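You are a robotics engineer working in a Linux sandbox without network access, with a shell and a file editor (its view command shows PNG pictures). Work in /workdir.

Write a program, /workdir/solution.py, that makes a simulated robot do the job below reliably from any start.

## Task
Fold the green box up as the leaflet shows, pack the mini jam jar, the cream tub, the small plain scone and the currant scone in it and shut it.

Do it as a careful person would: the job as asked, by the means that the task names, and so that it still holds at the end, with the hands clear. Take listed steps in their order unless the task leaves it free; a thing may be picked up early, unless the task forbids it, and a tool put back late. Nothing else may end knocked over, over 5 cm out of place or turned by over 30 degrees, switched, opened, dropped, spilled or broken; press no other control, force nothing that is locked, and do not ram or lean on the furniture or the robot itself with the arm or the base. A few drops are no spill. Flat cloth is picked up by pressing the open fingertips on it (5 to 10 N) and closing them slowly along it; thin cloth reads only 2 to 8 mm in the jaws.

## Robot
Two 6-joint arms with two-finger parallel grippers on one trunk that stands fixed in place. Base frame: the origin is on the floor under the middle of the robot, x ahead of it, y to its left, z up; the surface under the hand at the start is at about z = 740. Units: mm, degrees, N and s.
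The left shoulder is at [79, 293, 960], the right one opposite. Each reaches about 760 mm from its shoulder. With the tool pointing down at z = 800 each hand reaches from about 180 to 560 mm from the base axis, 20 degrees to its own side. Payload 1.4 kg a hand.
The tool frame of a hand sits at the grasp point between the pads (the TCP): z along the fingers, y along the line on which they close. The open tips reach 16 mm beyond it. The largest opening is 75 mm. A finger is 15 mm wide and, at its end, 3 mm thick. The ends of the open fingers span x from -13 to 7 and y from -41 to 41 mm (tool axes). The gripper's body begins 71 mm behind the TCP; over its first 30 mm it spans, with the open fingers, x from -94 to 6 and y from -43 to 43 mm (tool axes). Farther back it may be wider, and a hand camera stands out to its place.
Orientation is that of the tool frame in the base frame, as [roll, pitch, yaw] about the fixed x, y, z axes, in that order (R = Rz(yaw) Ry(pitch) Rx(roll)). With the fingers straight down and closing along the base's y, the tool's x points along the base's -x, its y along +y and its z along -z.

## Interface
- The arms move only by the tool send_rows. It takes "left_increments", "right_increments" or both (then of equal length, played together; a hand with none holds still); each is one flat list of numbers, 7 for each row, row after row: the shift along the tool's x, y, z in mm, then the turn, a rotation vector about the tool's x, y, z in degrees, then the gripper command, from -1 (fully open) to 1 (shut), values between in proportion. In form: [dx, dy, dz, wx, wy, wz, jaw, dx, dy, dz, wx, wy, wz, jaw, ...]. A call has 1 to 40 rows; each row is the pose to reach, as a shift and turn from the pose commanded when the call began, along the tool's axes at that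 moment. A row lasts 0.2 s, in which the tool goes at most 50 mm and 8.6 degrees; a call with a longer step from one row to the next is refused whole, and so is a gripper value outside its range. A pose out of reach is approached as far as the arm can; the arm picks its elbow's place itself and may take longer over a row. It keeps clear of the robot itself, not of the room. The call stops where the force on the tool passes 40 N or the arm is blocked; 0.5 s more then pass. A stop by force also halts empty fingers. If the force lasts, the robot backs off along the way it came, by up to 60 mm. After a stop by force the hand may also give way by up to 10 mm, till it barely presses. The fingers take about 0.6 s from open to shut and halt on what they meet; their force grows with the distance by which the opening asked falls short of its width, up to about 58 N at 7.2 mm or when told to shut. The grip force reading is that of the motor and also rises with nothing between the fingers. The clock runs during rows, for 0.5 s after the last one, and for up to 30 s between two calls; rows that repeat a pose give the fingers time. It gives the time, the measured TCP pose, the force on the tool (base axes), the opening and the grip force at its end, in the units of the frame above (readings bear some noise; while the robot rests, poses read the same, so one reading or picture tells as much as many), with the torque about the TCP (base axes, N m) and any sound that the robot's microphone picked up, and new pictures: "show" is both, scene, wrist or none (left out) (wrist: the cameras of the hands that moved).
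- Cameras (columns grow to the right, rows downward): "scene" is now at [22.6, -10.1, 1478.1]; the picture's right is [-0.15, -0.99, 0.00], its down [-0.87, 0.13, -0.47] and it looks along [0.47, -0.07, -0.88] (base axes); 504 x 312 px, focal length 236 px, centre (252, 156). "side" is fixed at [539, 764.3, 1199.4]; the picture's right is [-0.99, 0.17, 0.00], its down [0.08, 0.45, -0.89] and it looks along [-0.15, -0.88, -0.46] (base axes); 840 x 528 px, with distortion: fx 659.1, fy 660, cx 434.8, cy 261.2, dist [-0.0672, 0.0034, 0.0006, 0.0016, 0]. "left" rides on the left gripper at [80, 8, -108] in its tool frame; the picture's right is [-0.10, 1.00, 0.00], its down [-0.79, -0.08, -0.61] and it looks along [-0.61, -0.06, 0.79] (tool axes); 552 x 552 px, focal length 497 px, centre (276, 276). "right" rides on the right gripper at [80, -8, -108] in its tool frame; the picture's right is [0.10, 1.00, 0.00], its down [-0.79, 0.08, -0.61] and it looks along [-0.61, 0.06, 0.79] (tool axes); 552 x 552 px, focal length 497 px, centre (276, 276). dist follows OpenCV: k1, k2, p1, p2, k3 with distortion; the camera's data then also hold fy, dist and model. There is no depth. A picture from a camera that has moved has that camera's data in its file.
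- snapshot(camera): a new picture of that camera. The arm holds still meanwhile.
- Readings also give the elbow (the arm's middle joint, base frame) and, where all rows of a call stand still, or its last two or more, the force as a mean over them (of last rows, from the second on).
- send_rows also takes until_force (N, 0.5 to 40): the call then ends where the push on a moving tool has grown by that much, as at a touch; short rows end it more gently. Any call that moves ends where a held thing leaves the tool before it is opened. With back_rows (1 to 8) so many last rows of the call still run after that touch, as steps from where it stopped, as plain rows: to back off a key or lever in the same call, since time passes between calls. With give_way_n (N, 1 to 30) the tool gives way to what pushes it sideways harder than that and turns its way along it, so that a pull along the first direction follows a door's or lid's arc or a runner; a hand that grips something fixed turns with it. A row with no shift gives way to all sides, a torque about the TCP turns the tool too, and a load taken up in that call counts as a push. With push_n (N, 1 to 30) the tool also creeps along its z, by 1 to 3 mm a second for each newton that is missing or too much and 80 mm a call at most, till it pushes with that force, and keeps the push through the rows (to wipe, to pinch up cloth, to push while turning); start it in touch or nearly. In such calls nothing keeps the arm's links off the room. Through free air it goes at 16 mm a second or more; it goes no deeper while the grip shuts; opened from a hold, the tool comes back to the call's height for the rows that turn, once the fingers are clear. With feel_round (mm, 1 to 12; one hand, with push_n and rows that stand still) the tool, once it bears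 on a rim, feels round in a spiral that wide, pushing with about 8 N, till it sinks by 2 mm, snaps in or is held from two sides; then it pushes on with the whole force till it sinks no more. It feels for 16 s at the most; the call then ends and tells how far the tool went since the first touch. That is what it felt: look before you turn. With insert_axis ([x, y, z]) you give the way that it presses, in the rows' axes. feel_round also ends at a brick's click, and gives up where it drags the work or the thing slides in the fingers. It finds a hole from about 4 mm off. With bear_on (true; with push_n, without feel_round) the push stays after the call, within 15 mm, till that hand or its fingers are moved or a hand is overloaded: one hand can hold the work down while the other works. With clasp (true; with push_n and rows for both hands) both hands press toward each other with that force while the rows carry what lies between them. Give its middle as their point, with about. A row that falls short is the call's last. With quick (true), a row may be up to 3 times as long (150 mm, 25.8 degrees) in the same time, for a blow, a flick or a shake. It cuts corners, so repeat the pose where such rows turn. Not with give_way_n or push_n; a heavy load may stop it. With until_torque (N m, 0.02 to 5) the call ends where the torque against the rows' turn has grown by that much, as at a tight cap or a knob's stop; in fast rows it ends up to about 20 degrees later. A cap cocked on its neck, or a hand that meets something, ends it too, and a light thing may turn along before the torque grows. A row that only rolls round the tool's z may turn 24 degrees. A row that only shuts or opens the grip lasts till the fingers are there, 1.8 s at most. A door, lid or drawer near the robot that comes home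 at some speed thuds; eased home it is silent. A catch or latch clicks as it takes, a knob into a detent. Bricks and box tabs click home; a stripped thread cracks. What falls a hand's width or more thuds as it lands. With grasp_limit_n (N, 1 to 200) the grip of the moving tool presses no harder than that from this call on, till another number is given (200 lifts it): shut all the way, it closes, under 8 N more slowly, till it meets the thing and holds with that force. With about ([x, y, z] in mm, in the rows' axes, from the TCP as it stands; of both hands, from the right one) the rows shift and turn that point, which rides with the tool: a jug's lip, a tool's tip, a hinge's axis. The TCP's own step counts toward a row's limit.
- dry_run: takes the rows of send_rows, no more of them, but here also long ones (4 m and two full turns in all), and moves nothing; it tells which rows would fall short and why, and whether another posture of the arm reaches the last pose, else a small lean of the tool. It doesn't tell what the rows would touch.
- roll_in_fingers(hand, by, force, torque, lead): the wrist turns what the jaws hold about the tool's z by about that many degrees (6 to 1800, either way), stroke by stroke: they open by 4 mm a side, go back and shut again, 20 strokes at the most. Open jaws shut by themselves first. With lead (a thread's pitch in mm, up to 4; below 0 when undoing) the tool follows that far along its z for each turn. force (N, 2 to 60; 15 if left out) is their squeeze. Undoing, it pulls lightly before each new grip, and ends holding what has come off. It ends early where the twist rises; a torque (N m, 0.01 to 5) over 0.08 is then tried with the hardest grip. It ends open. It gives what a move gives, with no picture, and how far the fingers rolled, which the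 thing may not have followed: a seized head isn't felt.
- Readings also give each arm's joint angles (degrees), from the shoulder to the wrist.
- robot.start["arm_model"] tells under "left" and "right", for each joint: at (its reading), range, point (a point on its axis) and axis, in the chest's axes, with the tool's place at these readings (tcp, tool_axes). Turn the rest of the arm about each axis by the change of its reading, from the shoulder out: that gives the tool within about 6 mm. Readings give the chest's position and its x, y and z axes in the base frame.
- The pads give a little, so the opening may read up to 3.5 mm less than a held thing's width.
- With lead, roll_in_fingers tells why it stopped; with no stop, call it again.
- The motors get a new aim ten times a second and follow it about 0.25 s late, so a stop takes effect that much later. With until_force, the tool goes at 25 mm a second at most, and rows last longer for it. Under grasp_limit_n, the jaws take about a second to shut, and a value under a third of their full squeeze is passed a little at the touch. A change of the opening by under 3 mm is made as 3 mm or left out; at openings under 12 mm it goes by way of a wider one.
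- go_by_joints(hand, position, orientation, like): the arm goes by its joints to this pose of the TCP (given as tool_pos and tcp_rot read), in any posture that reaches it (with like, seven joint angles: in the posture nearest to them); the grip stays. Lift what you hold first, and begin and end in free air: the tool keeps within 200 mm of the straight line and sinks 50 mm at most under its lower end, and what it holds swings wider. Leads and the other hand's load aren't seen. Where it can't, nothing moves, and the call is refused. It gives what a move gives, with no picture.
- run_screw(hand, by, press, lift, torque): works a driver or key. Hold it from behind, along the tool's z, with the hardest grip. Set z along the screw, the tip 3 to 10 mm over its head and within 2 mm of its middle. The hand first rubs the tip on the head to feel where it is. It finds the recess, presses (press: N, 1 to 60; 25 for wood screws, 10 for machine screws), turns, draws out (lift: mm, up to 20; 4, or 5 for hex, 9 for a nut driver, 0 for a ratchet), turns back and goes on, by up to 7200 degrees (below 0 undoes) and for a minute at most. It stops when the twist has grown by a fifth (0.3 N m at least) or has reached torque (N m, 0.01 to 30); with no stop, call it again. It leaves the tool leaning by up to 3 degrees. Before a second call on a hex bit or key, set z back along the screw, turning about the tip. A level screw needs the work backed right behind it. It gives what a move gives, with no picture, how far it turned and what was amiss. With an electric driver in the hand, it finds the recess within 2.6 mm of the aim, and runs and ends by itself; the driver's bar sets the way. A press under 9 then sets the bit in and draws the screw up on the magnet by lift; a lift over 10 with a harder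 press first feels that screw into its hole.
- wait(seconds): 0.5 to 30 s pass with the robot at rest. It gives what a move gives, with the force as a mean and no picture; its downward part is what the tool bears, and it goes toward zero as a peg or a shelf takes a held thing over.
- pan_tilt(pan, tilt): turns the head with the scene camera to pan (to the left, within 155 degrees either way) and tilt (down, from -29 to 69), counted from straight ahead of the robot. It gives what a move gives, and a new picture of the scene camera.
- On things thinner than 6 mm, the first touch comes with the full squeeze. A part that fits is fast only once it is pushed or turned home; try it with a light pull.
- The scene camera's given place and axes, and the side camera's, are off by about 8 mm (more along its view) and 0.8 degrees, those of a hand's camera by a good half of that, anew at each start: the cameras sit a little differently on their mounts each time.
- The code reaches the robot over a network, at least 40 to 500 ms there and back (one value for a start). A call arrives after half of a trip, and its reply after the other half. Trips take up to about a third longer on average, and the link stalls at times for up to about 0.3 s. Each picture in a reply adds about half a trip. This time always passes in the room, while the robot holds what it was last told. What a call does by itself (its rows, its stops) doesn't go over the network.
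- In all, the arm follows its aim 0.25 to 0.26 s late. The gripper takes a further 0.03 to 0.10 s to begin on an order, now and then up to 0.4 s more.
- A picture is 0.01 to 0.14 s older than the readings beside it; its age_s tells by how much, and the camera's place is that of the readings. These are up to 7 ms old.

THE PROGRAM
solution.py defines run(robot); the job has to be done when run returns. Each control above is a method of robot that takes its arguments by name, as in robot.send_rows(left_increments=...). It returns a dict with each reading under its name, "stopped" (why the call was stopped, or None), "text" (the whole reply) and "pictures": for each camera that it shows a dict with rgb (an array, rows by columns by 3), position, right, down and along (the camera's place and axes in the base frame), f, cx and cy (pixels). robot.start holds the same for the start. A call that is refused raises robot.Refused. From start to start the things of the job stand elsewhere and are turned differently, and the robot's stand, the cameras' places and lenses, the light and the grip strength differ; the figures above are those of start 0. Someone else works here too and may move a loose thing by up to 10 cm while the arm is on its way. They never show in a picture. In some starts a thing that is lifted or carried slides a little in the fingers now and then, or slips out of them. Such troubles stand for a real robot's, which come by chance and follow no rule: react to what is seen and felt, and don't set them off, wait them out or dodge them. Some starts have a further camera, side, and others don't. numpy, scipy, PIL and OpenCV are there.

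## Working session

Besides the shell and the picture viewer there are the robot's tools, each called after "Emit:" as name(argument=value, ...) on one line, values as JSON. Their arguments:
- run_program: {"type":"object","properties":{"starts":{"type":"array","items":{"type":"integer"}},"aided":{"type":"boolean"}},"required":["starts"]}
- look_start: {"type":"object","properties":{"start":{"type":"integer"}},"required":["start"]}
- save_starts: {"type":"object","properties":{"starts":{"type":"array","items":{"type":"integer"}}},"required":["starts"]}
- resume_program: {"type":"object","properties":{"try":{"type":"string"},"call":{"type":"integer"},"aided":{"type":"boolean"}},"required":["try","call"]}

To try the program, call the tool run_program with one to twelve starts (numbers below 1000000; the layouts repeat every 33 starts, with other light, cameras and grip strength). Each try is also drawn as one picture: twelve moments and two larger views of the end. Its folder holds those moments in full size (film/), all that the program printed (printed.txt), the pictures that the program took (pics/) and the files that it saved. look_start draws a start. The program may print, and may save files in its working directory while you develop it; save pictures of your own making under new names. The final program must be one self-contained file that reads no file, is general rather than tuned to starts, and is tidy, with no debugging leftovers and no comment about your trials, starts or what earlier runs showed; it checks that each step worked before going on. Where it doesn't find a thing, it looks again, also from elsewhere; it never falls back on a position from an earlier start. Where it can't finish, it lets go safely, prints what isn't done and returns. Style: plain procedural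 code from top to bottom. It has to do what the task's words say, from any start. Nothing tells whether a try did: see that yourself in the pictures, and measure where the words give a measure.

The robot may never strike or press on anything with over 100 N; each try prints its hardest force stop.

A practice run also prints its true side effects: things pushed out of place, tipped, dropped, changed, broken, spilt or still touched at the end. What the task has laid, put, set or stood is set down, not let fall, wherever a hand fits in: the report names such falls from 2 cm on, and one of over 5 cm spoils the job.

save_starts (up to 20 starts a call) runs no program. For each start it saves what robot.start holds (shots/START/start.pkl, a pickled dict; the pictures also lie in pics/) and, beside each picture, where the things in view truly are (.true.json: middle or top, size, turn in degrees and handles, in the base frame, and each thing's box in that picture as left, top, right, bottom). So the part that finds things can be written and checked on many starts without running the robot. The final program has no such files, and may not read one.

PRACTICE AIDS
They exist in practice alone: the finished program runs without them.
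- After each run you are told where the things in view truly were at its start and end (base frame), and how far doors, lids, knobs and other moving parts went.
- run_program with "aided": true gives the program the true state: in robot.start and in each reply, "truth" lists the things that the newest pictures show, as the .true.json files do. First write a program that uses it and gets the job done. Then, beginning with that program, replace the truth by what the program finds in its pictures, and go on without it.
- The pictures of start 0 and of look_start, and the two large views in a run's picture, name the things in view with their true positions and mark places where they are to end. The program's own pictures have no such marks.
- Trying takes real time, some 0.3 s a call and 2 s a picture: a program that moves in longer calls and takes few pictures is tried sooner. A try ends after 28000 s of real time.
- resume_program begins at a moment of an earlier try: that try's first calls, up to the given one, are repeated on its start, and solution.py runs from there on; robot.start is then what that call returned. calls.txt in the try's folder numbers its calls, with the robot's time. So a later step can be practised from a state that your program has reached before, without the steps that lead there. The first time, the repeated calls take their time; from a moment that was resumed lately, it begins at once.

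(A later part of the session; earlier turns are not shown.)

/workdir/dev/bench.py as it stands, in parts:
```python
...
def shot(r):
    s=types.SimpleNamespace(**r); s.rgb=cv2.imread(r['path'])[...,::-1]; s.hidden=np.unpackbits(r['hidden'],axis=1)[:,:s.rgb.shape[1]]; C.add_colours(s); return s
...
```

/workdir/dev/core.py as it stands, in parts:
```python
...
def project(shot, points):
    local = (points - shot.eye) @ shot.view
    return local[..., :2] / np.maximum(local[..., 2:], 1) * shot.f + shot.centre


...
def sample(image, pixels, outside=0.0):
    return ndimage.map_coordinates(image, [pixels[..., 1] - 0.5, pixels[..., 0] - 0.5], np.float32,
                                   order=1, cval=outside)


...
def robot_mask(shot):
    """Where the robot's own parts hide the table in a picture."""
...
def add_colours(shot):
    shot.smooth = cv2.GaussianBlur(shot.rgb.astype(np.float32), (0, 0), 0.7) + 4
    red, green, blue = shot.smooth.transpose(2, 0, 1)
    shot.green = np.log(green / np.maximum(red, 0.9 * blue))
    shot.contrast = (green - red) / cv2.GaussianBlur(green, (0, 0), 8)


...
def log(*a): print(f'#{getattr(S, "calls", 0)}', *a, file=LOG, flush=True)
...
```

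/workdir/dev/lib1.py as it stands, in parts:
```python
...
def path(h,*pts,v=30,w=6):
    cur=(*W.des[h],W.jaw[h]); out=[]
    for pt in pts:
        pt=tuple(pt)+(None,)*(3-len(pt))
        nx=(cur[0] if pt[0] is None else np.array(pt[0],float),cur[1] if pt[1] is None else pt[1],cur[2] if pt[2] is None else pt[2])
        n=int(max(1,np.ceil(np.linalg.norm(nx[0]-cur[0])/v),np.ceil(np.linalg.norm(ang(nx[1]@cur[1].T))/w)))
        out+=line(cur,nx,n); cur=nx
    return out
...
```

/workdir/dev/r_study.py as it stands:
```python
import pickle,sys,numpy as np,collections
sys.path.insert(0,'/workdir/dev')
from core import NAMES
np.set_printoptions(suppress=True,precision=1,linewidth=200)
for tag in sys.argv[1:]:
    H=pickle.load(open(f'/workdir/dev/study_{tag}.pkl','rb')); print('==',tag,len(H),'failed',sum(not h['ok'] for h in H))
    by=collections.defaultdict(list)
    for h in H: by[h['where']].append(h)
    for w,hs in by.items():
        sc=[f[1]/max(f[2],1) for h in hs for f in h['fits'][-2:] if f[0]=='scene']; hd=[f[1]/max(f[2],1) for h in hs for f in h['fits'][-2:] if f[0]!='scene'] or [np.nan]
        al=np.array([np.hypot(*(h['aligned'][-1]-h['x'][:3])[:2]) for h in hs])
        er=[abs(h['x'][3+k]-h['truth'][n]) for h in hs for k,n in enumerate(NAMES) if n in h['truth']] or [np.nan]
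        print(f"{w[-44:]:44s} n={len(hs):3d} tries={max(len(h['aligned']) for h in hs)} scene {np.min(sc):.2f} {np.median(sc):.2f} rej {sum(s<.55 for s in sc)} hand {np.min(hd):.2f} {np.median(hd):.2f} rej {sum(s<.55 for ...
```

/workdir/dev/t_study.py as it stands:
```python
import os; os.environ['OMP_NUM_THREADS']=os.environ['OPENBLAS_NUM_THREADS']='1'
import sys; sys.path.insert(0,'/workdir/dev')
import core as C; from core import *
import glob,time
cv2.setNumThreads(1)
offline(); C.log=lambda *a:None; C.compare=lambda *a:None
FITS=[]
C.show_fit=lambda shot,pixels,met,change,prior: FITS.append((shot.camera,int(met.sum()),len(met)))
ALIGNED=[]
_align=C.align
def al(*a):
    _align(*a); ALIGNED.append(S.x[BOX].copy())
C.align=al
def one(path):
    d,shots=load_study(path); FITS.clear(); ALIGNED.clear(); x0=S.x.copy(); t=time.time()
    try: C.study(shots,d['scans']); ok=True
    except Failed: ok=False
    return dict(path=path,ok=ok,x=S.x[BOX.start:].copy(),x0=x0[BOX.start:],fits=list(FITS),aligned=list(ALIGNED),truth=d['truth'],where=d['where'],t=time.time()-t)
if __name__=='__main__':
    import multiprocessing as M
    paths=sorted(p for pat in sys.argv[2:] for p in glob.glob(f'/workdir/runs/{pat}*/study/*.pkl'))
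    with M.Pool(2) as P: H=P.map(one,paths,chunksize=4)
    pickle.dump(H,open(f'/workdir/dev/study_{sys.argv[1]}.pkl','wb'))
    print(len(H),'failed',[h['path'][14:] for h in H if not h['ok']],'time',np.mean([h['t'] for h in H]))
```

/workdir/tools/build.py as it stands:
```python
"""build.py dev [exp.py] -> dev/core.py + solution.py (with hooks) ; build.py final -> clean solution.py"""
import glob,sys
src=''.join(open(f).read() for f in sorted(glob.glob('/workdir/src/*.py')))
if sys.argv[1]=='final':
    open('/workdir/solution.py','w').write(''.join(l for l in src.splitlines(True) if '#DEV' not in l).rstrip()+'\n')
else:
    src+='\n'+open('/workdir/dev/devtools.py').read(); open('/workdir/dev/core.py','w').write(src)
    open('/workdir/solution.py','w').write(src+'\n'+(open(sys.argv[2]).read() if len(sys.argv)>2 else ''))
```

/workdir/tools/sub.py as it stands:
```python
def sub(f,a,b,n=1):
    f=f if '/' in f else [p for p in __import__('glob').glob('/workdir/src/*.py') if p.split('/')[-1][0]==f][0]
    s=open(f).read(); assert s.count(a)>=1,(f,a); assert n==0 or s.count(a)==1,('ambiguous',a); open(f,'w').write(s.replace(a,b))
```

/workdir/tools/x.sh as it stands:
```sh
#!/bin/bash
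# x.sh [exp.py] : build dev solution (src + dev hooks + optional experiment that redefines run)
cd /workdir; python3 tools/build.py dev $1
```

```bash
cd /workdir && cat src/f_carry.py
```

```text
# ---------------------------------------------------------------- going about and looking

HEAD_TILT = 58


def eased(hand, p):
    """The pose, leant toward the hand's shoulder as far as its reach asks."""
    way = S.arm[hand].links[0][:2] - p[:2]
    for extra in range(0, 60, 5):
        leant = p.copy()
        leant[4:6] += extra * way / np.linalg.norm(way)
        if reaches(hand, leant, margin=6):
            return leant
    return p


def route(hand, p, height):
    """Poses that lead up to a height, across, and down to a pose."""
    start, end = (changed(q, z=max(q[2], height)) for q in (here(hand), p))
    count = int(np.linalg.norm(end[:3] - start[:3]) / 80) + 2
    return [eased(hand, q) for q in np.linspace(start, end, count)] + [p]


def travel(hand, p, height=175):
    """Go to a pose by way of a height, and once more, higher up, if something is in the way."""
    for extra in (0, 60):
        went = move(hand, *route(hand, p, height + extra), step=40, spin=7, again=False)
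        if went or np.linalg.norm(tip(hand) - p[:3]) < 20:
            return
    raise Failed(f"the {hand} hand's way is barred")


def rest_pose(hand):
    return pose(SIDE[hand] * 415, 280, 280, 0, (0, -30), 75)


def rest(*hands):
    """Take hands out of the head camera's view of the table."""
    hands = [hand for hand in hands or HANDS if np.linalg.norm((here(hand) - rest_pose(hand))[:3]) > 30]
    if hands:
        move_both({hand: route(hand, rest_pose(hand), 175) for hand in hands}, step=40, spin=7, again=False)
    for hand in hands:
        if S.arm[hand].unsure:
            travel(hand, rest_pose(hand))
            jump(hand, rest_pose(hand))


def viewpoint(hand, target, height, yaw, lean=(0, 0), sight=(-78, 0, 124)):
    """A pose, with the fingertips at a height, from which a hand's camera sees a point."""
    way, best = S.arm[hand].links[0][:2] - target[:2], None
    for extra in range(0, 55, 5):
        p = pose(*target, yaw, lean + extra * way / np.linalg.norm(way), 75)
        axes = tool_pose(p)[1]
        ray = axes @ sight
        eye = target + ray * (height - target[2] + (axes @ (78, 0, -124))[2]) / ray[2]
        p[:3] = eye + axes @ (-78, 0, 124)
        joints, margin = joints_for(hand, p)
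        if ray[2] < -30 and margin > 7:
            best = p
            if joints[2] > 50:
                break
    return best


def look(*cameras):
    """Correct the estimate by new pictures. Returns the last one that fitted, if any."""
    fitted = None
    for camera in cameras:
        shot = take(camera)
        if camera != "scene" and not S.arm[camera].mounted:
            fit_fingertips(shot)
        fitted = shot if fit_box(shot) else fitted
    compare()  #DEV
    return fitted


def look_from(hand, point, height, yaw, lean=(0, 0), over=130):
    """Look at a point of the box with a hand's camera. The yaw is for the right hand."""
    s = SIDE[hand]
    p = viewpoint(hand, on_box(pose(*point))[:3], height, s * yaw, np.multiply(lean, (s, 1)))
    if p is None:
        return None
    travel(hand, p, max(over, height))
    return look(hand)


def locate_blank():
    """Find the flat blank with the head camera."""
    rest()
    for _ in range(3):
        shot = take("scene")
        score, box = find_blank(shot)
        if score > 0.5:
            expect(BOX, box, [8, 8, 2], afresh=True)
            fit_box(shot)
            S.x[BOX.stop - 1] = wrap(S.x[BOX][2])
            compare()  #DEV
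            return shot
    raise Failed("the flat box is not to be seen")


def calibrate():
    """Learn the arms' errors from pictures of the flat blank in several postures."""
    views = ((0, 20, 150, 0, (0, 0)), (60, -25, 110, 70, (0, 0)), (110, 15, 100, 0, (20, -10)),
             (0, -35, 90, 100, (0, -15)), (80, 105, 100, -30, (10, -25)))
    for hand, s in SIDE.items():
        for _ in range(3):
            locate_blank()
            seen = [look_from(hand, (*turned((s * x, y), -S.x[BOX][2]) + (0, 45), 0), height, yaw, lean)
                    for x, y, height, yaw, lean in views]
            if sum(shot is not None for shot in seen) > 1:
                break
        else:
            raise Failed(f"the {hand} hand's camera does not find the box")


# ---------------------------------------------------------------- picking and placing

TIPS_UP = 12


def square(middle, half, cell):
    steps = np.arange(-half, half + cell, cell)
    return middle + np.stack(np.meshgrid(steps, steps), -1)


def spot_all(shot, places, names):
    """Note where the named things stand. Returns the names of those that did not show plainly."""
    missing = []
    for kind in KINDS:
        wanted = [name for name in names if THINGS[name] == kind]
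        before = [S.things[name] for name in wanted if name in S.things]
        others = [S.things[name] for name in S.things if THINGS[name] == kind and name not in wanted]
        found = spot_things(shot, kind, places, 0.44, before) if wanted else []
        found = [p for p in found if all(np.linalg.norm(p - q) > 35 for q in others)][:len(wanted)]
        while found:
            name, k = min(((name, k) for name in wanted for k in range(len(found))),
                          key=lambda pair: np.linalg.norm(S.things.get(pair[0], 0) - found[pair[1]]))
            S.things[name] = found.pop(k)
            wanted.remove(name)
        missing += wanted
    log("spotted", {n: S.things[n].round() for n in names if n not in missing}, missing)  #DEV
    return missing


def search_view(hand, place):
    """A pose from which a hand's camera looks down on a place from high above everything, if there is one."""
    out = place - S.arm[hand].links[0][:2]
    p = viewpoint(hand, np.r_[place, 30], 265, np.degrees(np.arctan2(-out[0], out[1])), sight=(-45, 0, 124))
    return p if p is not None and crowding(hand, p, None) < 1 else None


def find_things(names):
    """Find things with the head camera. The hands' cameras look for those that do not show: where they
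    last were, where the head sees something like them, and then all over the table."""
    rest()
    shot = take("scene")
    missing = spot_all(shot, TABLE, names)
    hints = [S.things[name] for name in missing if name in S.things]
    hints += [p for name in missing for p in spot_things(shot, THINGS[name], TABLE, 0.15)
              if all(np.linalg.norm(p - q) > 35 for q in S.things.values())]
    for place in hints + [np.array([x, y]) for x in (-520, -320, -110, 110, 320, 480) for y in (280, 440, 600)]:
        hand = "left" if place[0] < 0 else "right"
        view = search_view(hand, place) if missing else None
        if view is not None:
            rest(OTHER[hand])
            travel(hand, view, 280)
            missing = spot_all(take(hand), square(place, 240, 3), missing)
    if missing:
        raise Failed(f"the {missing[0]} is not to be seen")
    rest()


def spot_closely(hand, name):
    """Where a thing stands by a hand's camera, if that is near where it is thought to be."""
    found = spot_things(take(hand), THINGS[name], square(S.things[name], 135, 1.5), 0.3, shyness=0.3)
    others = [S.things[other] for other in S.things if other != name]
    found = [p for p in found if abs(p - S.things[name]).max() < 60
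             and all(np.linalg.norm(p - q) > 25 for q in others)]
    log("close", name, [p - S.things[name] for p in found], found)  #DEV
    return found[0] if found else None


def still_there(hand, name):
    """Whether a hand's camera sees a thing just where it was."""
    places = square(S.things[name], 105, 1.5)
    fit, away = thing_scores(take(hand), THINGS[name], places)[0], np.linalg.norm(places - S.things[name], axis=2)
    log("there", name, round(fit[away < 5].max(), 2), round(fit[away < 30].max(), 2))  #DEV
    return fit[away < 5].max() > 0.66 * max(fit[away < 30].max(), 0.45)


def grasp_pose(place, yaw, lean, gap=75, z=TIPS_UP):
    """Jaws round an upright thing, the hand leaning toward its camera, which stays off the table."""
    ahead = turned((0, np.interp(lean, (0, 21, 47, 51), (-4.6, 0, 5.8, 1))), yaw)
    return pose(*place + ahead, z + 2.2 * max(lean - 47, 0), yaw, turned((0, -lean), yaw), gap)


def crowding(hand, p, name):
    """By how many mm a hand in a pose comes too near to anything but the named thing."""
    joints, margin = joints_for(hand, p)
    if margin < 5 or not reaches(hand, changed(p, (0, 0, 50))):
        return np.inf
    spheres = body_spheres(hand, joints, p[6])
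    centres, radii = spheres[:-7, :3], spheres[:-7, 3]
    if platform_room(spheres) < 12 or (spheres[:, 0] + spheres[:, 3]).max() > S.table_end - 15:
        return np.inf
    gaps = [np.hypot(np.maximum(room(S.air_room, centres), 0), np.maximum(centres[:, 2] - 145, 0)) - 12]
    gaps += [np.hypot(np.maximum(np.linalg.norm(centres[:, :2] - place, axis=1) - 26, 0),
                      np.maximum(centres[:, 2] - 42, 0)) - 6
             for other, place in S.things.items() if other != name]
    if crease("back") > 45:
        local = np.c_[turned(spheres[:, :2] - S.x[BOX][:2], -S.x[BOX][2]), spheres[:, 2]]
        for middle, half in (((0, 0, 0), (110, 65, 70)), ((0, 65, 0), (150, 8, 250))):
            gaps.append(np.linalg.norm(np.maximum(abs(local - middle) - half, 0), axis=1) - 8)
    return sum(max((spheres[:len(gap), 3] - gap).max(), 0) for gap in gaps)


def best_grasp(name, place, hands, leans):
    """Cost, hand, yaw and lean of the best way to hold a thing at a place."""
    options = []
    for hand in hands:
        out = place - S.arm[hand].links[0][:2]
        heading = np.degrees(np.arctan2(-out[0], out[1]))
        options += [(crowding(hand, grasp_pose(place, heading + twist, lean), name) + abs(twist) / 20
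                     + abs(lean - 22) / 15 + 4 * max(lean - 47, 0) + np.linalg.norm(out) / 200, hand, heading + twist, lean)
                    for twist in (0, 20, -20, 45, -45, 70, -70, 90, -90) for lean in leans]
    return min(options)


def holds(hand):
    return 22 < S.reply[hand + "_finger_gap"] < 66


def set_jaws(hand, gap, **options):
    move(hand, *[changed(here(hand), gap=gap)] * 6, **options)


def grip(hand, name, p):
    """Go down round a thing, if it is still there, and lift it. Returns whether it came along."""
    travel(hand, changed(p, z=58), 100)
    if not still_there(hand, name):
        return False
    move(hand, p, step=12)
    if tip(hand)[2] < p[2] + 8:
        set_jaws(hand, 0, grasp_limit_n=KINDS[THINGS[name]][3])
        state(hand, "closed " + name)  #DEV
        move(hand, changed(p, z=58, gap=0), step=12)
        if holds(hand):
            S.held = hand, name, p
            return True
    set_jaws(hand, 75, grasp_limit_n=200)
    return False


def pick(name, hands, leans):
    """Take a thing up, looking for it anew if it has gone. Returns the hand and its lean, or None
    if these hands and leans do not get at it."""
    for _ in range(7):
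        cost, hand, yaw, lean = best_grasp(name, S.things[name], hands, leans)
        log("grasp", name, round(cost, 1), hand, round(yaw), lean)  #DEV
        if np.isinf(cost):
            return None
        rest(OTHER[hand])
        view = viewpoint(hand, np.r_[S.things[name], 30], 150, yaw, sight=(-45, 0, 124))
        travel(hand, grasp_pose(S.things[name], yaw, lean, z=62) if view is None else view)
        place = spot_closely(hand, name)
        if place is not None:
            S.things[name], p = place, grasp_pose(place, yaw, lean)
            if crowding(hand, p, name) > cost + 5:
                continue
            if grip(hand, name, p):
                return hand, lean
        find_things([name])
    raise Failed(f"the {name} could not be picked up")


def bring(hand, *poses, step=22):
    """Take the held thing through poses. Returns whether it is still in the jaws."""
    if holds(hand):
        move(hand, *[changed(p, gap=0) for p in poses], step=step, spin=5)
    return holds(hand)


def carry(hand, name, p):
    """Carry the held thing to above a pose, no higher than need be."""
    for height in (66, 100, 160):
        poses = route(hand, changed(p, z=height), height)
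        if all(crowding(hand, changed(q, gap=50), name) < 8 for q in poses[1:-2]):
            break
    return bring(hand, *poses)


def set_down(hand, name, *poses):
    """Lower the held thing through poses and open the jaws. Returns whether it came along."""
    bring(hand, *poses[:-1], changed(poses[-1], 12 * Z), step=12)
    arrived = bring(hand, changed(poses[-1], -Z), step=4)
    state(hand, "put " + name)  #DEV
    set_jaws(hand, 2 * KINDS[THINGS[name]][0] + 10, grasp_limit_n=200)
    S.held = None
    move(hand, eased(hand, changed(here(hand), z=max(here(hand)[2], 60))), step=20)
    return arrived


# ---------------------------------------------------------------- making room

OUTLINE = EDGE_POINT[EDGE_CUT][::3, :2]
# Where leaning grippers come low while they fold: half width, and from and to in y.
WORK_ZONES = ((395, -100, 110), (330, -175, 215), (200, -260, 500))
# For each stage of the folding: whether the lid still lies low, the box's best and least distance
# from the robot, the turns that it may have, and the discs about it (x, y, radius) that have to be free.
STAGES = {
    "sides": (False, 388, 378, [0], ((-315, 20, 90), (315, 20, 90), (147, 110, 10), (87, 130, 10), (0, 130, 10))),
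    "left ears": (True, 388, 388, [0], ((-270, 110, 45),)),
    "first ear": (True, 400, 320, [0, -10, -20], ((200, 145, 20), (250, 155, 20), (320, 135, 15))),
    "front wall": (True, 400, 395, [0], ()),
}


def blank_crowding(box, margin):
    """How badly the flat blank fits at a place."""
    points = turned(OUTLINE, box[2]) + box[:2]
    return (np.sum(np.maximum(margin - room(S.air_room, points), 0) ** 2)
            + np.sum(np.maximum(PLATFORM_Y - points[:, 1], 0) ** 2))


def choose_sites():
    """A place for each stage of the folding. They differ only as far as a cramped table asks."""
    S.sites, last = {}, 0
    for stage, (lid_low, best, nearest, turns, discs) in STAGES.items():
        def cost(site):
            lack = [max(radius - room(S.air_room, site[:2] + turned(spot, site[2])), 0) for *spot, radius in discs]
            return (lid_low * blank_crowding(site, 28) + 8 * np.sum(np.square(lack))
                    + 0.1 * (site[0] - last) ** 2 + 0.5 * (site[1] - best) ** 2 + 60 * abs(site[2]))

        S.sites[stage] = min((np.array([x, y, yaw], float) for x in range(-240, 101, 5)
                              for y in range(best, nearest - 1, -5) for yaw in turns), key=cost)
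        last = S.sites[stage][0]


def next_stage(box, site):
    """Where to drag the blank next on its way to a site."""
    def rubbing(step, margin):
        return sum(blank_crowding(box + step * share, margin) for share in (0.5, 1, (1, 1, 0.5), (0.6, 0.6, 1)))

    way = np.r_[site[:2] - box[:2], wrap(site[2] - box[2])]
    stages = max(np.linalg.norm(way[:2]) / 60, abs(way[2]) / 16)
    if stages < 0.35 or stages < 1 and rubbing(way, 15) < 30:
        return box + way
    way /= max(np.ceil(stages), 2)
    shifts = [np.array([x, y, 0]) for x in range(-48, 49, 12) for y in range(-48, 49, 12)]
    return box + way + min(shifts, key=lambda shift: shift @ shift + rubbing(way + shift, 32))


def in_the_way(site, margin):
    """The cells of the table's map that the blank crosses on its way to a site or that the folding needs."""
    box, cells = S.x[BOX], on_blank(TABLE, S.x[BOX], margin + 30)
    for _ in range(14):
        box = next_stage(box, site)
        cells |= on_blank(TABLE, box, margin + 35)
    for stage, (lid_low, *_) in STAGES.items():
        x, y = turned(TABLE - S.sites[stage][:2], -S.sites[stage][2]).transpose(2, 0, 1)
        for half, near, far in WORK_ZONES[lid_low:]:
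            cells |= (abs(x) < half + margin) & (y > near - margin) & (y < far + margin)
    return cells


def parking_place(name, tolls, hand, lean):
    """Cost, place and pose of the best place to which a hand with this lean can bring a thing."""
    places = TABLE[::3, ::3].reshape(-1, 2)
    costs = np.linalg.norm(places - S.things[name], axis=1) / 20 + tolls[::3, ::3].ravel()
    costs += 5 * np.maximum(50 - room(S.floor_room, places), 0) + np.maximum(100 - room(S.air_room, places), 0)
    span = np.linalg.norm(places - S.arm[hand].links[0][:2], axis=1)
    costs += np.maximum(span - 455 - 4.5 * lean, 0) + np.maximum(span - 540, 0) / 10 + np.maximum(340 - places[:, 1], 0)
    for other in S.things.keys() - {name}:
        costs += 3 * np.maximum(110 - np.linalg.norm(places - S.things[other], axis=1), 0)
    best = np.inf, None, None
    for k in np.argsort(costs)[:240:6]:
        if costs[k] < best[0] - 4:
            cost, _, yaw, _ = best_grasp(name, places[k], [hand], [lean])
            if cost + costs[k] < best[0]:
                best = cost + costs[k], places[k], grasp_pose(places[k], yaw, lean)
    return best


def park(name, tolls):
    """Move a thing to a better place. The tolls tell how bad each cell of the table's map is."""
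    for _ in range(5):
        grasps = [best_grasp(name, S.things[name], [hand], [lean])
                  for hand in HANDS for lean in (5, 14, 22, 32, 42, 47, 51)]
        plans = [(cost, hand, lean, *parking_place(name, tolls, hand, lean))
                 for cost, hand, _, lean in grasps if cost < min(grasps)[0] + 12]
        _, hand, lean, cost, place, p = min(plans, key=lambda plan: plan[0] + plan[3], default=[None] * 6)
        if place is None:
            raise Failed(f"the {name} cannot be moved out of the way")
        if pick(name, [hand], [lean]):
            log("park", name, place, np.round(cost), lean)  #DEV
            carry(hand, name, p)
            if set_down(hand, name, p):
                S.things[name] = place
                return
            find_things([name])
    raise Failed(f"the {name} could not be moved")


def clear_site(site):
    """Move the things that are in the way of the folding. If there is no room on a thing's own side,
    it goes to the middle, and from there with the other hand."""
    for _ in range(10):
        find_things(THINGS)
        needed = in_the_way(site, 0)
        names = [name for name in THINGS if room(1.0 * needed, S.things[name]) > 0.5]
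        if not names:
            return
        name = min(names, key=lambda n: best_grasp(n, S.things[n], HANDS, (22, 42))[0])
        middle = (abs(TABLE[..., 0]) < 20) & (abs(S.things[name][0]) > 80)
        park(name, np.where(middle, 20, 1000 * in_the_way(site, 18)))
    raise Failed("there is no room to fold the box")


def stroke(hand, a, b):
    """Poses at either end of a pressing fingertip's way between two points, or None where it has no room."""
    s = SIDE[hand]
    for yaw, out, ahead in ((0, 25, 0), (0, 20, -25), (90, 0, -25), (90, 0, 15)):
        ends = [eased(hand, pose(*q, 3, s * yaw, (s * out, ahead))) for q in (a, b)]
        if all(q[1] > S.table_front + 25 and crowding(hand, q, None) < 12
               and platform_room(hand_spheres(hand, changed(q, (0, -25, -35)))) > 10 for q in ends):
            return ends
    return None


def drag(goal):
    """Slide the blank with a pressing fingertip of each hand. It follows them only in part, and turns
    with them only if they are far apart."""
    box = S.x[BOX].copy()
    first, last = box - 0.2 * (goal - box), box + (goal - box) * (1.05, 1.05, 1.4)
    ways = [[turned(spot, q[2]) + q[:2] for q in (first, last)]
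            for spot in ((-165, 0), (165, 0), (0, 195), (0, -65), (-60, 70), (60, 70))]
    pairs = [(left, right) for left in ways for right in ways if min(right[k][0] - left[k][0] for k in (0, 1)) > 60]
    for left, right in sorted(pairs, key=lambda pair: -np.linalg.norm(pair[0][0] - pair[1][0])):
        pair = {"left": stroke("left", *left), "right": stroke("right", *right)}
        if all(pair.values()) and all(hands_apart(a, b) > 15 for a, b in zip(*pair.values())):
            break
    else:
        raise Failed("the hands do not reach the flat box")
    log("pair", [q[0][:6].round() for q in pair.values()])  #DEV
    move_both({hand: route(hand, changed(a, z=12), 120) for hand, (a, b) in pair.items()}, step=35, spin=7)
    move_both({hand: [a, changed(a, push=-7 * Z)] for hand, (a, b) in pair.items()}, step=8)
    pull = {hand: 3.5 * (b - a)[:3] / max(np.linalg.norm((b - a)[:3]), 10) - 7 * Z for hand, (a, b) in pair.items()}
    count = int(max(np.linalg.norm((b - a)[:3]) for a, b in pair.values()) / 9) + 2
    move_both({hand: [changed(q, push=pull[hand]) for q in np.linspace(a, b, count)] + [changed(b, push=-7 * Z)]
               for hand, (a, b) in pair.items()}, step=12)
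    move_both({hand: [b, changed(b, z=40)] for hand, (a, b) in pair.items()}, step=15)
    log("dragged", box, "->", goal)  #DEV


def bring_blank(site):
    """Drag the blank to the site, with its lid away from the robot."""
    for attempt in range(22):
        locate_blank()
        slack = 1 + attempt // 8
        if np.linalg.norm(S.x[BOX][:2] - site[:2]) < 9 * slack and abs(S.x[BOX][2] - site[2]) < 3 * slack:
            return
        clear_site(site)
        drag(next_stage(S.x[BOX], site))
    raise Failed("the flat box could not be slid into place")


def get_ready():
    """Look round, learn the arms' errors, and lay the blank out with room about it."""
    for hand in HANDS:
        jump(hand, rest_pose(hand))
    call("pan_tilt", pan=0, tilt=HEAD_TILT)
    calibrate()
    shot = locate_blank()
    spot_all(shot, TABLE, THINGS)
    map_room(shot)
    find_things(THINGS)
    map_room(shot)
    choose_sites()
    site = S.sites["first ear"]
    log("site", S.sites)  #DEV
    save("cal")  #DEV
    bring_blank(site)
    calibrate()
    bring_blank(site)
    clear_site(site)
```

```bash
cd /workdir && cat src/h_shut.py
```

```text
# ---------------------------------------------------------------- packing

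# The places in the box, back row first, and the leans with which a hand gets down to each row.
BACK_LEANS, FRONT_LEANS = (44, 47), (19, 24, 28)
SLOTS_IN_BOX = (((-42, 24), BACK_LEANS), ((18, 24), BACK_LEANS), ((44, -22), FRONT_LEANS), ((-16, -22), FRONT_LEANS))


def pack_next(slot, leans):
    """Put the handiest of the things that are still out at a place in the box. Returns its name."""
    waiting = [name for name in THINGS if name not in S.packed]
    find_things(waiting)
    costs = {name: [best_grasp(name, S.things[name], HANDS, row)[0] for row in (leans, FRONT_LEANS)] for name in waiting}
    name = min(waiting, key=lambda n: 2 * costs[n][0] - min(costs[n][1], 15))
    held = pick(name, HANDS, leans) if costs[name][0] < 20 else None
    if held is None:
        park(name, 1000 * (np.linalg.norm(TABLE - S.x[BOX][:2], axis=2) < 250))
        return None
    hand, lean = held
    side = np.sign(to_box(tip(hand))[0])
    beside, over, p = (grasp_pose(place, 0, lean, z=z) for place, z in (
        ((side * 235, -25), 98), ((slot[0], min(slot[1], -5)), 98), (slot, TIPS_UP + CARD + 1)))
    over[4] = p[4] = -8 * np.round(slot[0] / 45)
    beside, over, p = on_box(beside), on_box(over), on_box(p)
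    carry(hand, name, beside)
    bring(hand, beside, over)
    if set_down(hand, name, changed(p, z=58), p):
        move(hand, changed(over, gap=here(hand)[6]), changed(beside, z=140), step=25)
    return name


def filled(slot):
    """Whether the head camera sees something other than green card at a place in the box."""
    rest()
    shot = take("scene")
    study([shot])
    points = [on_box(pose(slot[0] + x, slot[1] + y, 33))[:3] for x in range(-12, 13, 4) for y in range(-8, 13, 4)]
    log("filled", np.mean(sample(shot.green, project(shot, np.array(points))) < 0.11))  #DEV
    return np.mean(sample(shot.green, project(shot, np.array(points))) < 0.11) > 0.5


def pack():
    rest()
    glance()
    for slot, leans in SLOTS_IN_BOX:
        for _ in range(6):
            name = pack_next(slot, leans)
            if filled(slot) and name:
                break
        else:
            raise Failed("the things could not be put in the box")
        S.things[name] = on_box(pose(*slot, 0))[:2]
        S.packed.append(name)
        save(f"packed{len(S.packed)}")  #DEV


# ---------------------------------------------------------------- wings, tuck flap and lid

def tuck_grip(hand, lid, tuck, gap=0, force=0):
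    """The jaws on the tuck flap, pushing toward the lid's crease."""
    s, angles = SIDE[hand], {"lid": lid, "tuck": tuck}
    p = astride(angles, "tuck", (s * 55, TUCK_Y + 32), 90 - s * 60, -s, gap)
    way = on_panel(angles, "lid", (s * 55, LID_Y))[0] - p[:3]
    return changed(p, push=way / np.linalg.norm(way) * force)


def hold_tuck(hand):
    for _ in range(3):
        p = tuck_grip(hand, crease("lid"), crease("tuck"), 50)
        away = -tool_pose(p)[1][:, 2]
        travel(hand, changed(p, 75 * away), 150)
        move(hand, p, step=25)
        set_jaws(hand, 0)
        state(hand, "tuck")  #DEV
        if grips_card(hand):
            move(hand, tuck_grip(hand, -1, 0, 0, 5), step=10)
            expect_crease("lid", -1, 1.5)
            expect_crease("tuck", 0, 2)
            return
        leave_tuck(hand)
        glance(("lid", -20, 30))
    raise Failed("the lid could not be gripped")


def leave_tuck(hand, gap=40):
    p = changed(here(hand), gap=gap)
    move(hand, changed(here(hand)), p, p, changed(p, -75 * tool_pose(p)[1][:, 2]), step=20)


def fold_wing(hand):
    """Get behind a wing and press it flat on the lid, so that it stays turned in."""
    s, name = SIDE[hand], hand + " wing"

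    def at(angle, force=0):
        heading, tilt = (np.interp(angle, (0, 90, 172), v) for v in ((7, -20, -68), (54, 54, 48)))
        return touch({name: angle}, name, (s * (WING_X + 43), LID_Y + 62), -5, s * 85,
                     (s * tilt * cos(heading), tilt * sin(heading)), force)

    for _ in range(3):
        start = min(crease(name), 60) - 14
        travel(hand, changed(at(start), box_shift(s * 55, -30, 10)), 140)
        move(hand, changed(at(start), box_shift(s * 35, 0, 0)), at(start), step=25)
        move(hand, *[at(a, np.interp(a - start, (0, 35, 70, 190), (0, 1, 1.8, 2.6))) for a in np.arange(start + 20, 165, 20)],
             at(172, 2.6), at(172, 2.6), step=14)
        peek("flat", "scene+" + hand)  #DEV
        move(hand, at(150, 1), at(120), at(85), changed(at(85), box_shift(s * 50, -30, 20)), step=20)
        expect_crease(name, 97, 2)
        inspect(hand, (name, 0, 110))
        if crease(name) > 88:
            return
    raise Failed(f"the {name} does not stay in")


def fold_wings():
    """One hand holds the lid up by its tuck flap while the other folds a wing. Last, bend the flap."""
    hold_tuck("right")
    fold_wing("left")
    hold_tuck("left")
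    leave_tuck("right")
    fold_wing("right")
    move("left", *[tuck_grip("left", lid, tuck, 0, 5) for lid, tuck in ((-3, 15), (-5, 45), (-6, 70), (-6, 86))], step=12)
    peek("bent", "scene+right")  #DEV
    move("left", tuck_grip("left", -4, 64, 0, 2), tuck_grip("left", -2, 46), step=12)
    leave_tuck("left", 30)
    expect_crease("lid", -2, 4)
    expect_crease("tuck", 40, 4)
    inspect("left", ("lid", -15, 20), ("tuck", 0, 70))


def press_side(hand):
    """Hold the box down by the top of a side wall."""
    s = SIDE[hand]
    p = on_box(pose(s * 99.5, -22, 68, 0, (s * 27, -5)))
    travel(hand, changed(p, z=80), 130)
    move(hand, p, changed(p, push=-8 * Z), changed(p, push=-18 * Z), step=8)


def crush_tuck(hand):
    """Push the tuck flap's edge toward the lid's crease, which bends the flap and not the lid."""
    def at(lid, tuck, force=0, short=0):
        angles = {"lid": lid, "tuck": tuck}
        edge = on_panel(angles, "tuck", (0, 307.8), -1.5)[0]
        way = on_panel(angles, "lid", (0, LID_Y))[0] - edge
        way /= np.linalg.norm(way)
        p = on_box(pose(0, 0, 0, 0, (SIDE[hand] * 22, -max(lid + tuck - 128, 0)), bear=15))
        return changed(p, edge - p[:3] - tool_pose(p)[1] @ (-21.4, 0, -15.4) - way * short, push=way * force)

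    lid, tuck = crease("lid"), crease("tuck")
    travel(hand, changed(at(lid + 5, tuck, short=15), box_shift(90, -60, -10)), 150)
    move(hand, changed(at(lid + 5, tuck, short=15), box_shift(0, -30, 0)), at(lid + 3, tuck, short=8), at(lid + 3, tuck), step=25)
    for stage in ((17, tuck + 6, 1.5), (24, max(tuck + 12, 70), 2.2), (24, 95, 2.5), (24, 117, 3.5), (24, 117, 5)):
        move(hand, at(*stage), step=10)
        peek(stage, "scene+" + hand)  #DEV
    move(hand, at(22, 100, 1), at(17, 62), at(17, 55, short=15), changed(at(17, 55, short=15), box_shift(30, -45, 0)), step=15)
    expect_crease("lid", 0, 5)
    expect_crease("tuck", 57, 3)
    inspect(hand, ("lid", -15, 30), ("tuck", 30, 80))


def cage_pose(hand, lid, tuck, effort=0, slack=0):
    """One fingertip on the tuck flap, with the push that holds both creases; the other over the lid."""
    s, angles = SIDE[hand], {"lid": lid, "tuck": tuck}
    lean = s * np.interp(lid, (0, 50), (32, 12)), -np.interp(lid, (0, 66), (8, 30))
    p = touch(angles, "tuck", (s * 35, TUCK_Y + 34), -1.5, s * 90, lean, 0, 0, -s)
    place, axes = on_panel(angles, "lid", (0, 200), -1.5)
    gap = (place - p[:3]) @ axes[:, 2] / (-s * tool_pose(p)[1][:, 1] @ axes[:, 2]) + slack
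    levers = [np.cross(axes[:, 0], p[:3] - on_panel(angles, name, (0, y))[0])
              for name, y in (("lid", LID_Y), ("tuck", TUCK_Y))]
    moments = 56 + 0.8 * lid - 45 * sin(lid), 1.9 * min(20 + tuck - crease("tuck"), 28 + 0.4 * tuck)
    return changed(p, gap=np.clip(gap, 0, 75), push=effort * np.linalg.pinv(levers) @ moments)


def lid_pose(hand, angle, lean, force=0, gap=75):
    """The fingertip that is farther from the robot on the lid."""
    s = SIDE[hand]
    return touch({"lid": angle}, "lid", (s * 35, LID_Y + 82), -1.5, s * 90, (s * 12, -lean), force, gap, s)


def enter_tuck(hand):
    """Steer the tuck flap in behind the front wall, and take the lid over with the other finger.
    Returns whether the hand got so far."""
    s, lid, tuck = SIDE[hand], crease("lid"), crease("tuck")
    p = changed(cage_pose(hand, lid, tuck), gap=55)
    travel(hand, changed(p, box_shift(s * 60, -110, 0), z=238), 238)
    move(hand, changed(p, z=238), p, step=15)
    tucks = np.interp(range(15), (-1, 1, 4, 9, 12, 14), (tuck, 80, 100, 111, 111, 106))
    if not steer(hand, [cage_pose(hand, angle, tucks[k], 1, max(12 - 3 * k, 0))
                        for k, angle in enumerate(np.linspace(max(lid, 0), 72, 16)[1:])]):
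        p = changed(here(hand), tip(hand) - here(hand)[:3], gap=75)
        move(hand, p, p, changed(p, box_shift(s * 30, -20, 0), z=238), step=10)
        return False
    save("entered")  #DEV
    p = here(hand)
    p[:3], p[7] = p[:3] + tool_pose(p)[1][:, 1] * p[7] * p[6], -p[7]
    S.arm[hand].goal = p
    move(hand, lid_pose(hand, 73, 10, 2, p[6] + 4), step=5)
    state(hand, "over"); peek("", "scene+" + hand)  #DEV
    expect_crease("lid", 77, 3)
    return True


def press_lid(hand):
    for angle, force in ((crease("lid"), 2), (85, 3), (90, 4), (90, 9)):
        move(hand, lid_pose(hand, angle, 8, force), step=5)
        state(hand, angle); peek("", "scene+" + hand)  #DEV
    let_go(hand, 75, (SIDE[hand] * 40, -20, 100))


def lift_lid(hand):
    """Raise the lid again with a finger under the tuck flap's edge."""
    def at(lid, below=0, force=0):
        edge, axes = on_panel({"lid": lid}, "tuck", (SIDE[hand] * 30, 307.8))
        p = on_box(pose(0, 0, 0, SIDE[hand] * 90, (SIDE[hand] * 12, -42)))
        way = on_panel({"lid": lid}, "lid", (0, 0))[1][:, 2]
        return changed(p, edge - p[:3] + 20 * tool_pose(p)[1][:, 2] - (7 + below) * Z, push=-way * force)

    lid = crease("lid")
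    travel(hand, changed(at(lid, 12), box_shift(40, -32, 0)), 170)
    move(hand, at(lid, 12), step=15)
    move(hand, *[at(a, 0, 1) for a in np.linspace(lid, -14, 7)], step=12)
    peek("lifted", "scene+" + hand)  #DEV
    move(hand, at(5), at(15, 10), changed(at(15, 10), box_shift(40, -50, 0)), step=15)
    expect_crease("lid", 2, 5)
    inspect(hand, ("lid", -15, 60), ("tuck", 30, 90))


def close_lid():
    """The left hand holds the box while the right one shuts it."""
    for _ in range(5):
        press_side("left")
        if crease("lid") > 64:
            travel("right", lid_pose("right", crease("lid") - 12, 8), 170)
            press_lid("right")
        else:
            if crease("lid") > 15:
                lift_lid("right")
            if crease("tuck") < 52:
                crush_tuck("right")
            save("tuck")  #DEV
            if enter_tuck("right"):
                press_lid("right")
        if lid_is_shut():
            return
    raise Failed("the lid does not stay shut")


def lid_is_shut():
    let_go("left", 0, (-20, 0, 90))
    rest("left")
    expect_crease("lid", 90, 2)
    expect_crease("tuck", 66, 2)
    inspect("right", ("lid", 9, 92), ("tuck", 36, 110))
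    return crease("lid") > 86


def shut():
    fold_wings()
    save("wings")  #DEV
    close_lid()
    rest()


# ---------------------------------------------------------------- the job

def withdraw(hand):
    """Put back what a hand carries, let go and get clear."""
    if S.held and S.held[0] == hand:
        _, name, p = S.held
        carry(hand, name, p)
        set_down(hand, name, p)
    p = changed(here(hand), gap=max(here(hand)[6], 35))
    move(hand, changed(here(hand)), p, p, p, eased(hand, changed(p, z=max(p[2], 170))), step=20, grasp_limit_n=200)
    rest(hand)


def run(robot):
    set_up(robot)
    steps = {"laid out": get_ready, "folded": fold_box, "packed": pack, "shut": shut}
    try:
        for name, step in list(steps.items()):
            step()
            del steps[name]
            save(name.replace(" ", "_"))  #DEV
    except (Failed, robot.Refused) as trouble:
        print(f"Not done: the box is not {', '.join(steps)}. Reason: {trouble}.")
        note_failure()  #DEV
        for hand in HANDS:
            try:
                withdraw(hand)
            except (Failed, robot.Refused):
                print(f"The {hand} hand could not get clear.")
```

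```bash
cd /workdir && python3 - <<'EOF'
import sys; sys.path.insert(0,'tools')
from sub import sub
sub('d','''def add_colours(shot):
    shot.smooth = cv2.GaussianBlur(shot.rgb.astype(np.float32), (0, 0), 0.7) + 4
    red, green, blue = shot.smooth.transpose(2, 0, 1)
    shot.green = np.log(green / np.maximum(red, 0.9 * blue))
    shot.contrast = (green - red) / cv2.GaussianBlur(green, (0, 0), 8)
''','''def add_colours(shot):
    """How green a picture is, less the camera's colour cast, which shows on the table's wood."""
    shot.smooth = cv2.GaussianBlur(shot.rgb.astype(np.float32), (0, 0), 0.7) + 4
    red, green, blue = shot.smooth.transpose(2, 0, 1)
    pixels = project(shot, np.array([(x, y, 0) for x in range(-400, 400, 8) for y in range(200, 560, 8)]))
    wood = sample(np.log(red / green), pixels)[sample(shot.hidden, pixels, 1) == 0]
    wood = wood[(wood > 0.1) & (wood < 0.5)]
    if len(wood) > 40:
        red = red * np.exp(np.clip(0.23 - np.median(wood), -0.18, 0.02))
    shot.green = np.log(green / np.maximum(red, 0.9 * blue))
    shot.contrast = (green - red) / cv2.GaussianBlur(green, (0, 0), 8)
''')
sub('d','''    add_colours(shot)
    shot.hidden = robot_mask(shot)
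    return shot''','''    shot.hidden = robot_mask(shot)
    add_colours(shot)
    return shot''')
EOF
tools/x.sh; python3 dev/t_study.py wb 099 100 101; python3 dev/r_study.py wb
```

```text
509 failed [] time 0.23411362438164432
== wb 509 failed 0
fold_box/fold_first_ear                      n= 39 tries=1 scene 0.93 0.97 rej 0 hand 0.79 0.92 rej 0 align-err 2.5 6.9 crease-err max 1
fold_first_ear/fold_back_ear                 n= 18 tries=1 scene 0.93 0.97 rej 0 hand 0.81 0.90 rej 0 align-err 3.4 5.1 crease-err max 2
fold_box/start_back_wall                     n= 17 tries=1 scene 0.80 0.84 rej 0 hand 0.74 0.83 rej 0 align-err 1.9 3.5 crease-err max 2
fold_box/fold_front_wall                     n= 34 tries=1 scene 0.82 0.91 rej 0 hand 0.76 0.89 rej 0 align-err 2.4 6.0 crease-err max 13
hold_front/carry_box                         n= 34 tries=1 scene 0.75 0.95 rej 0 hand 0.78 0.89 rej 0 align-err 3.7 8.1 crease-err max 12
fold_left/fold_front_ear                     n= 17 tries=1 scene 0.90 0.95 rej 0 hand 0.88 0.91 rej 0 align-err 2.7 6.2 crease-err max 10
<genexpr>/fold_back_ear                      n= 17 tries=1 scene 0.92 0.96 rej 0 hand 0.90 0.94 rej 0 align-err 3.6 9.2 crease-err max 9
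fold_box/fold_left                           n= 76 tries=1 scene 0.90 0.96 rej 0 hand 0.48 0.91 rej 1 align-err 3.9 10.1 crease-err max 9
fold_left/raise_side                         n= 17 tries=1 scene 0.72 0.96 rej 0 hand 0.70 0.82 rej 0 align-err 5.1 6.9 crease-err max 6
fold_right/fold_front_ear                    n= 17 tries=1 scene 0.75 0.96 rej 0 hand 0.75 0.83 rej 0 align-err 3.6 5.8 crease-err max 12
fold_right/raise_side                        n= 17 tries=1 scene 0.94 0.97 rej 0 hand 0.69 0.75 rej 0 align-err 4.7 7.1 crease-err max 4
fold_box/lock_sides                          n= 42 tries=1 scene 0.87 0.96 rej 0 hand 0.26 0.63 rej 3 align-err 3.1 22.7 crease-err max 9
run/pack                                     n= 15 tries=1 scene 0.89 0.93 rej 0 hand nan nan rej 0 align-err 3.2 6.4 crease-err max 9
pack/filled                                  n= 61 tries=1 scene 0.88 0.93 rej 0 hand nan nan rej 0 align-err 3.6 6.9 crease-err max 9
fold_wings/fold_wing                         n= 30 tries=1 scene 0.90 0.93 rej 0 hand 0.42 0.54 rej 20 align-err 4.2 6.9 crease-err max 9
shut/fold_wings                              n= 15 tries=1 scene 0.86 0.90 rej 0 hand 0.40 0.53 rej 11 align-err 5.5 7.0 crease-err max 9
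close_lid/crush_tuck                         n= 15 tries=1 scene 0.86 0.92 rej 0 hand 0.35 0.41 rej 15 align-err 5.9 7.7 crease-err max 9
close_lid/lid_is_shut                        n= 15 tries=1 scene 0.93 0.95 rej 0 hand 0.68 0.80 rej 0 align-err 4.5 6.6 crease-err max 9
fold_left/carry_box                          n=  7 tries=1 scene 0.93 0.96 rej 0 hand 0.83 0.89 rej 0 align-err 5.3 8.6 crease-err max 7
fold_box/stand_back_wall                     n=  6 tries=1 scene 0.89 0.96 rej 0 hand 0.81 0.87 rej 0 align-err 2.8 3.5 crease-err max 12
```

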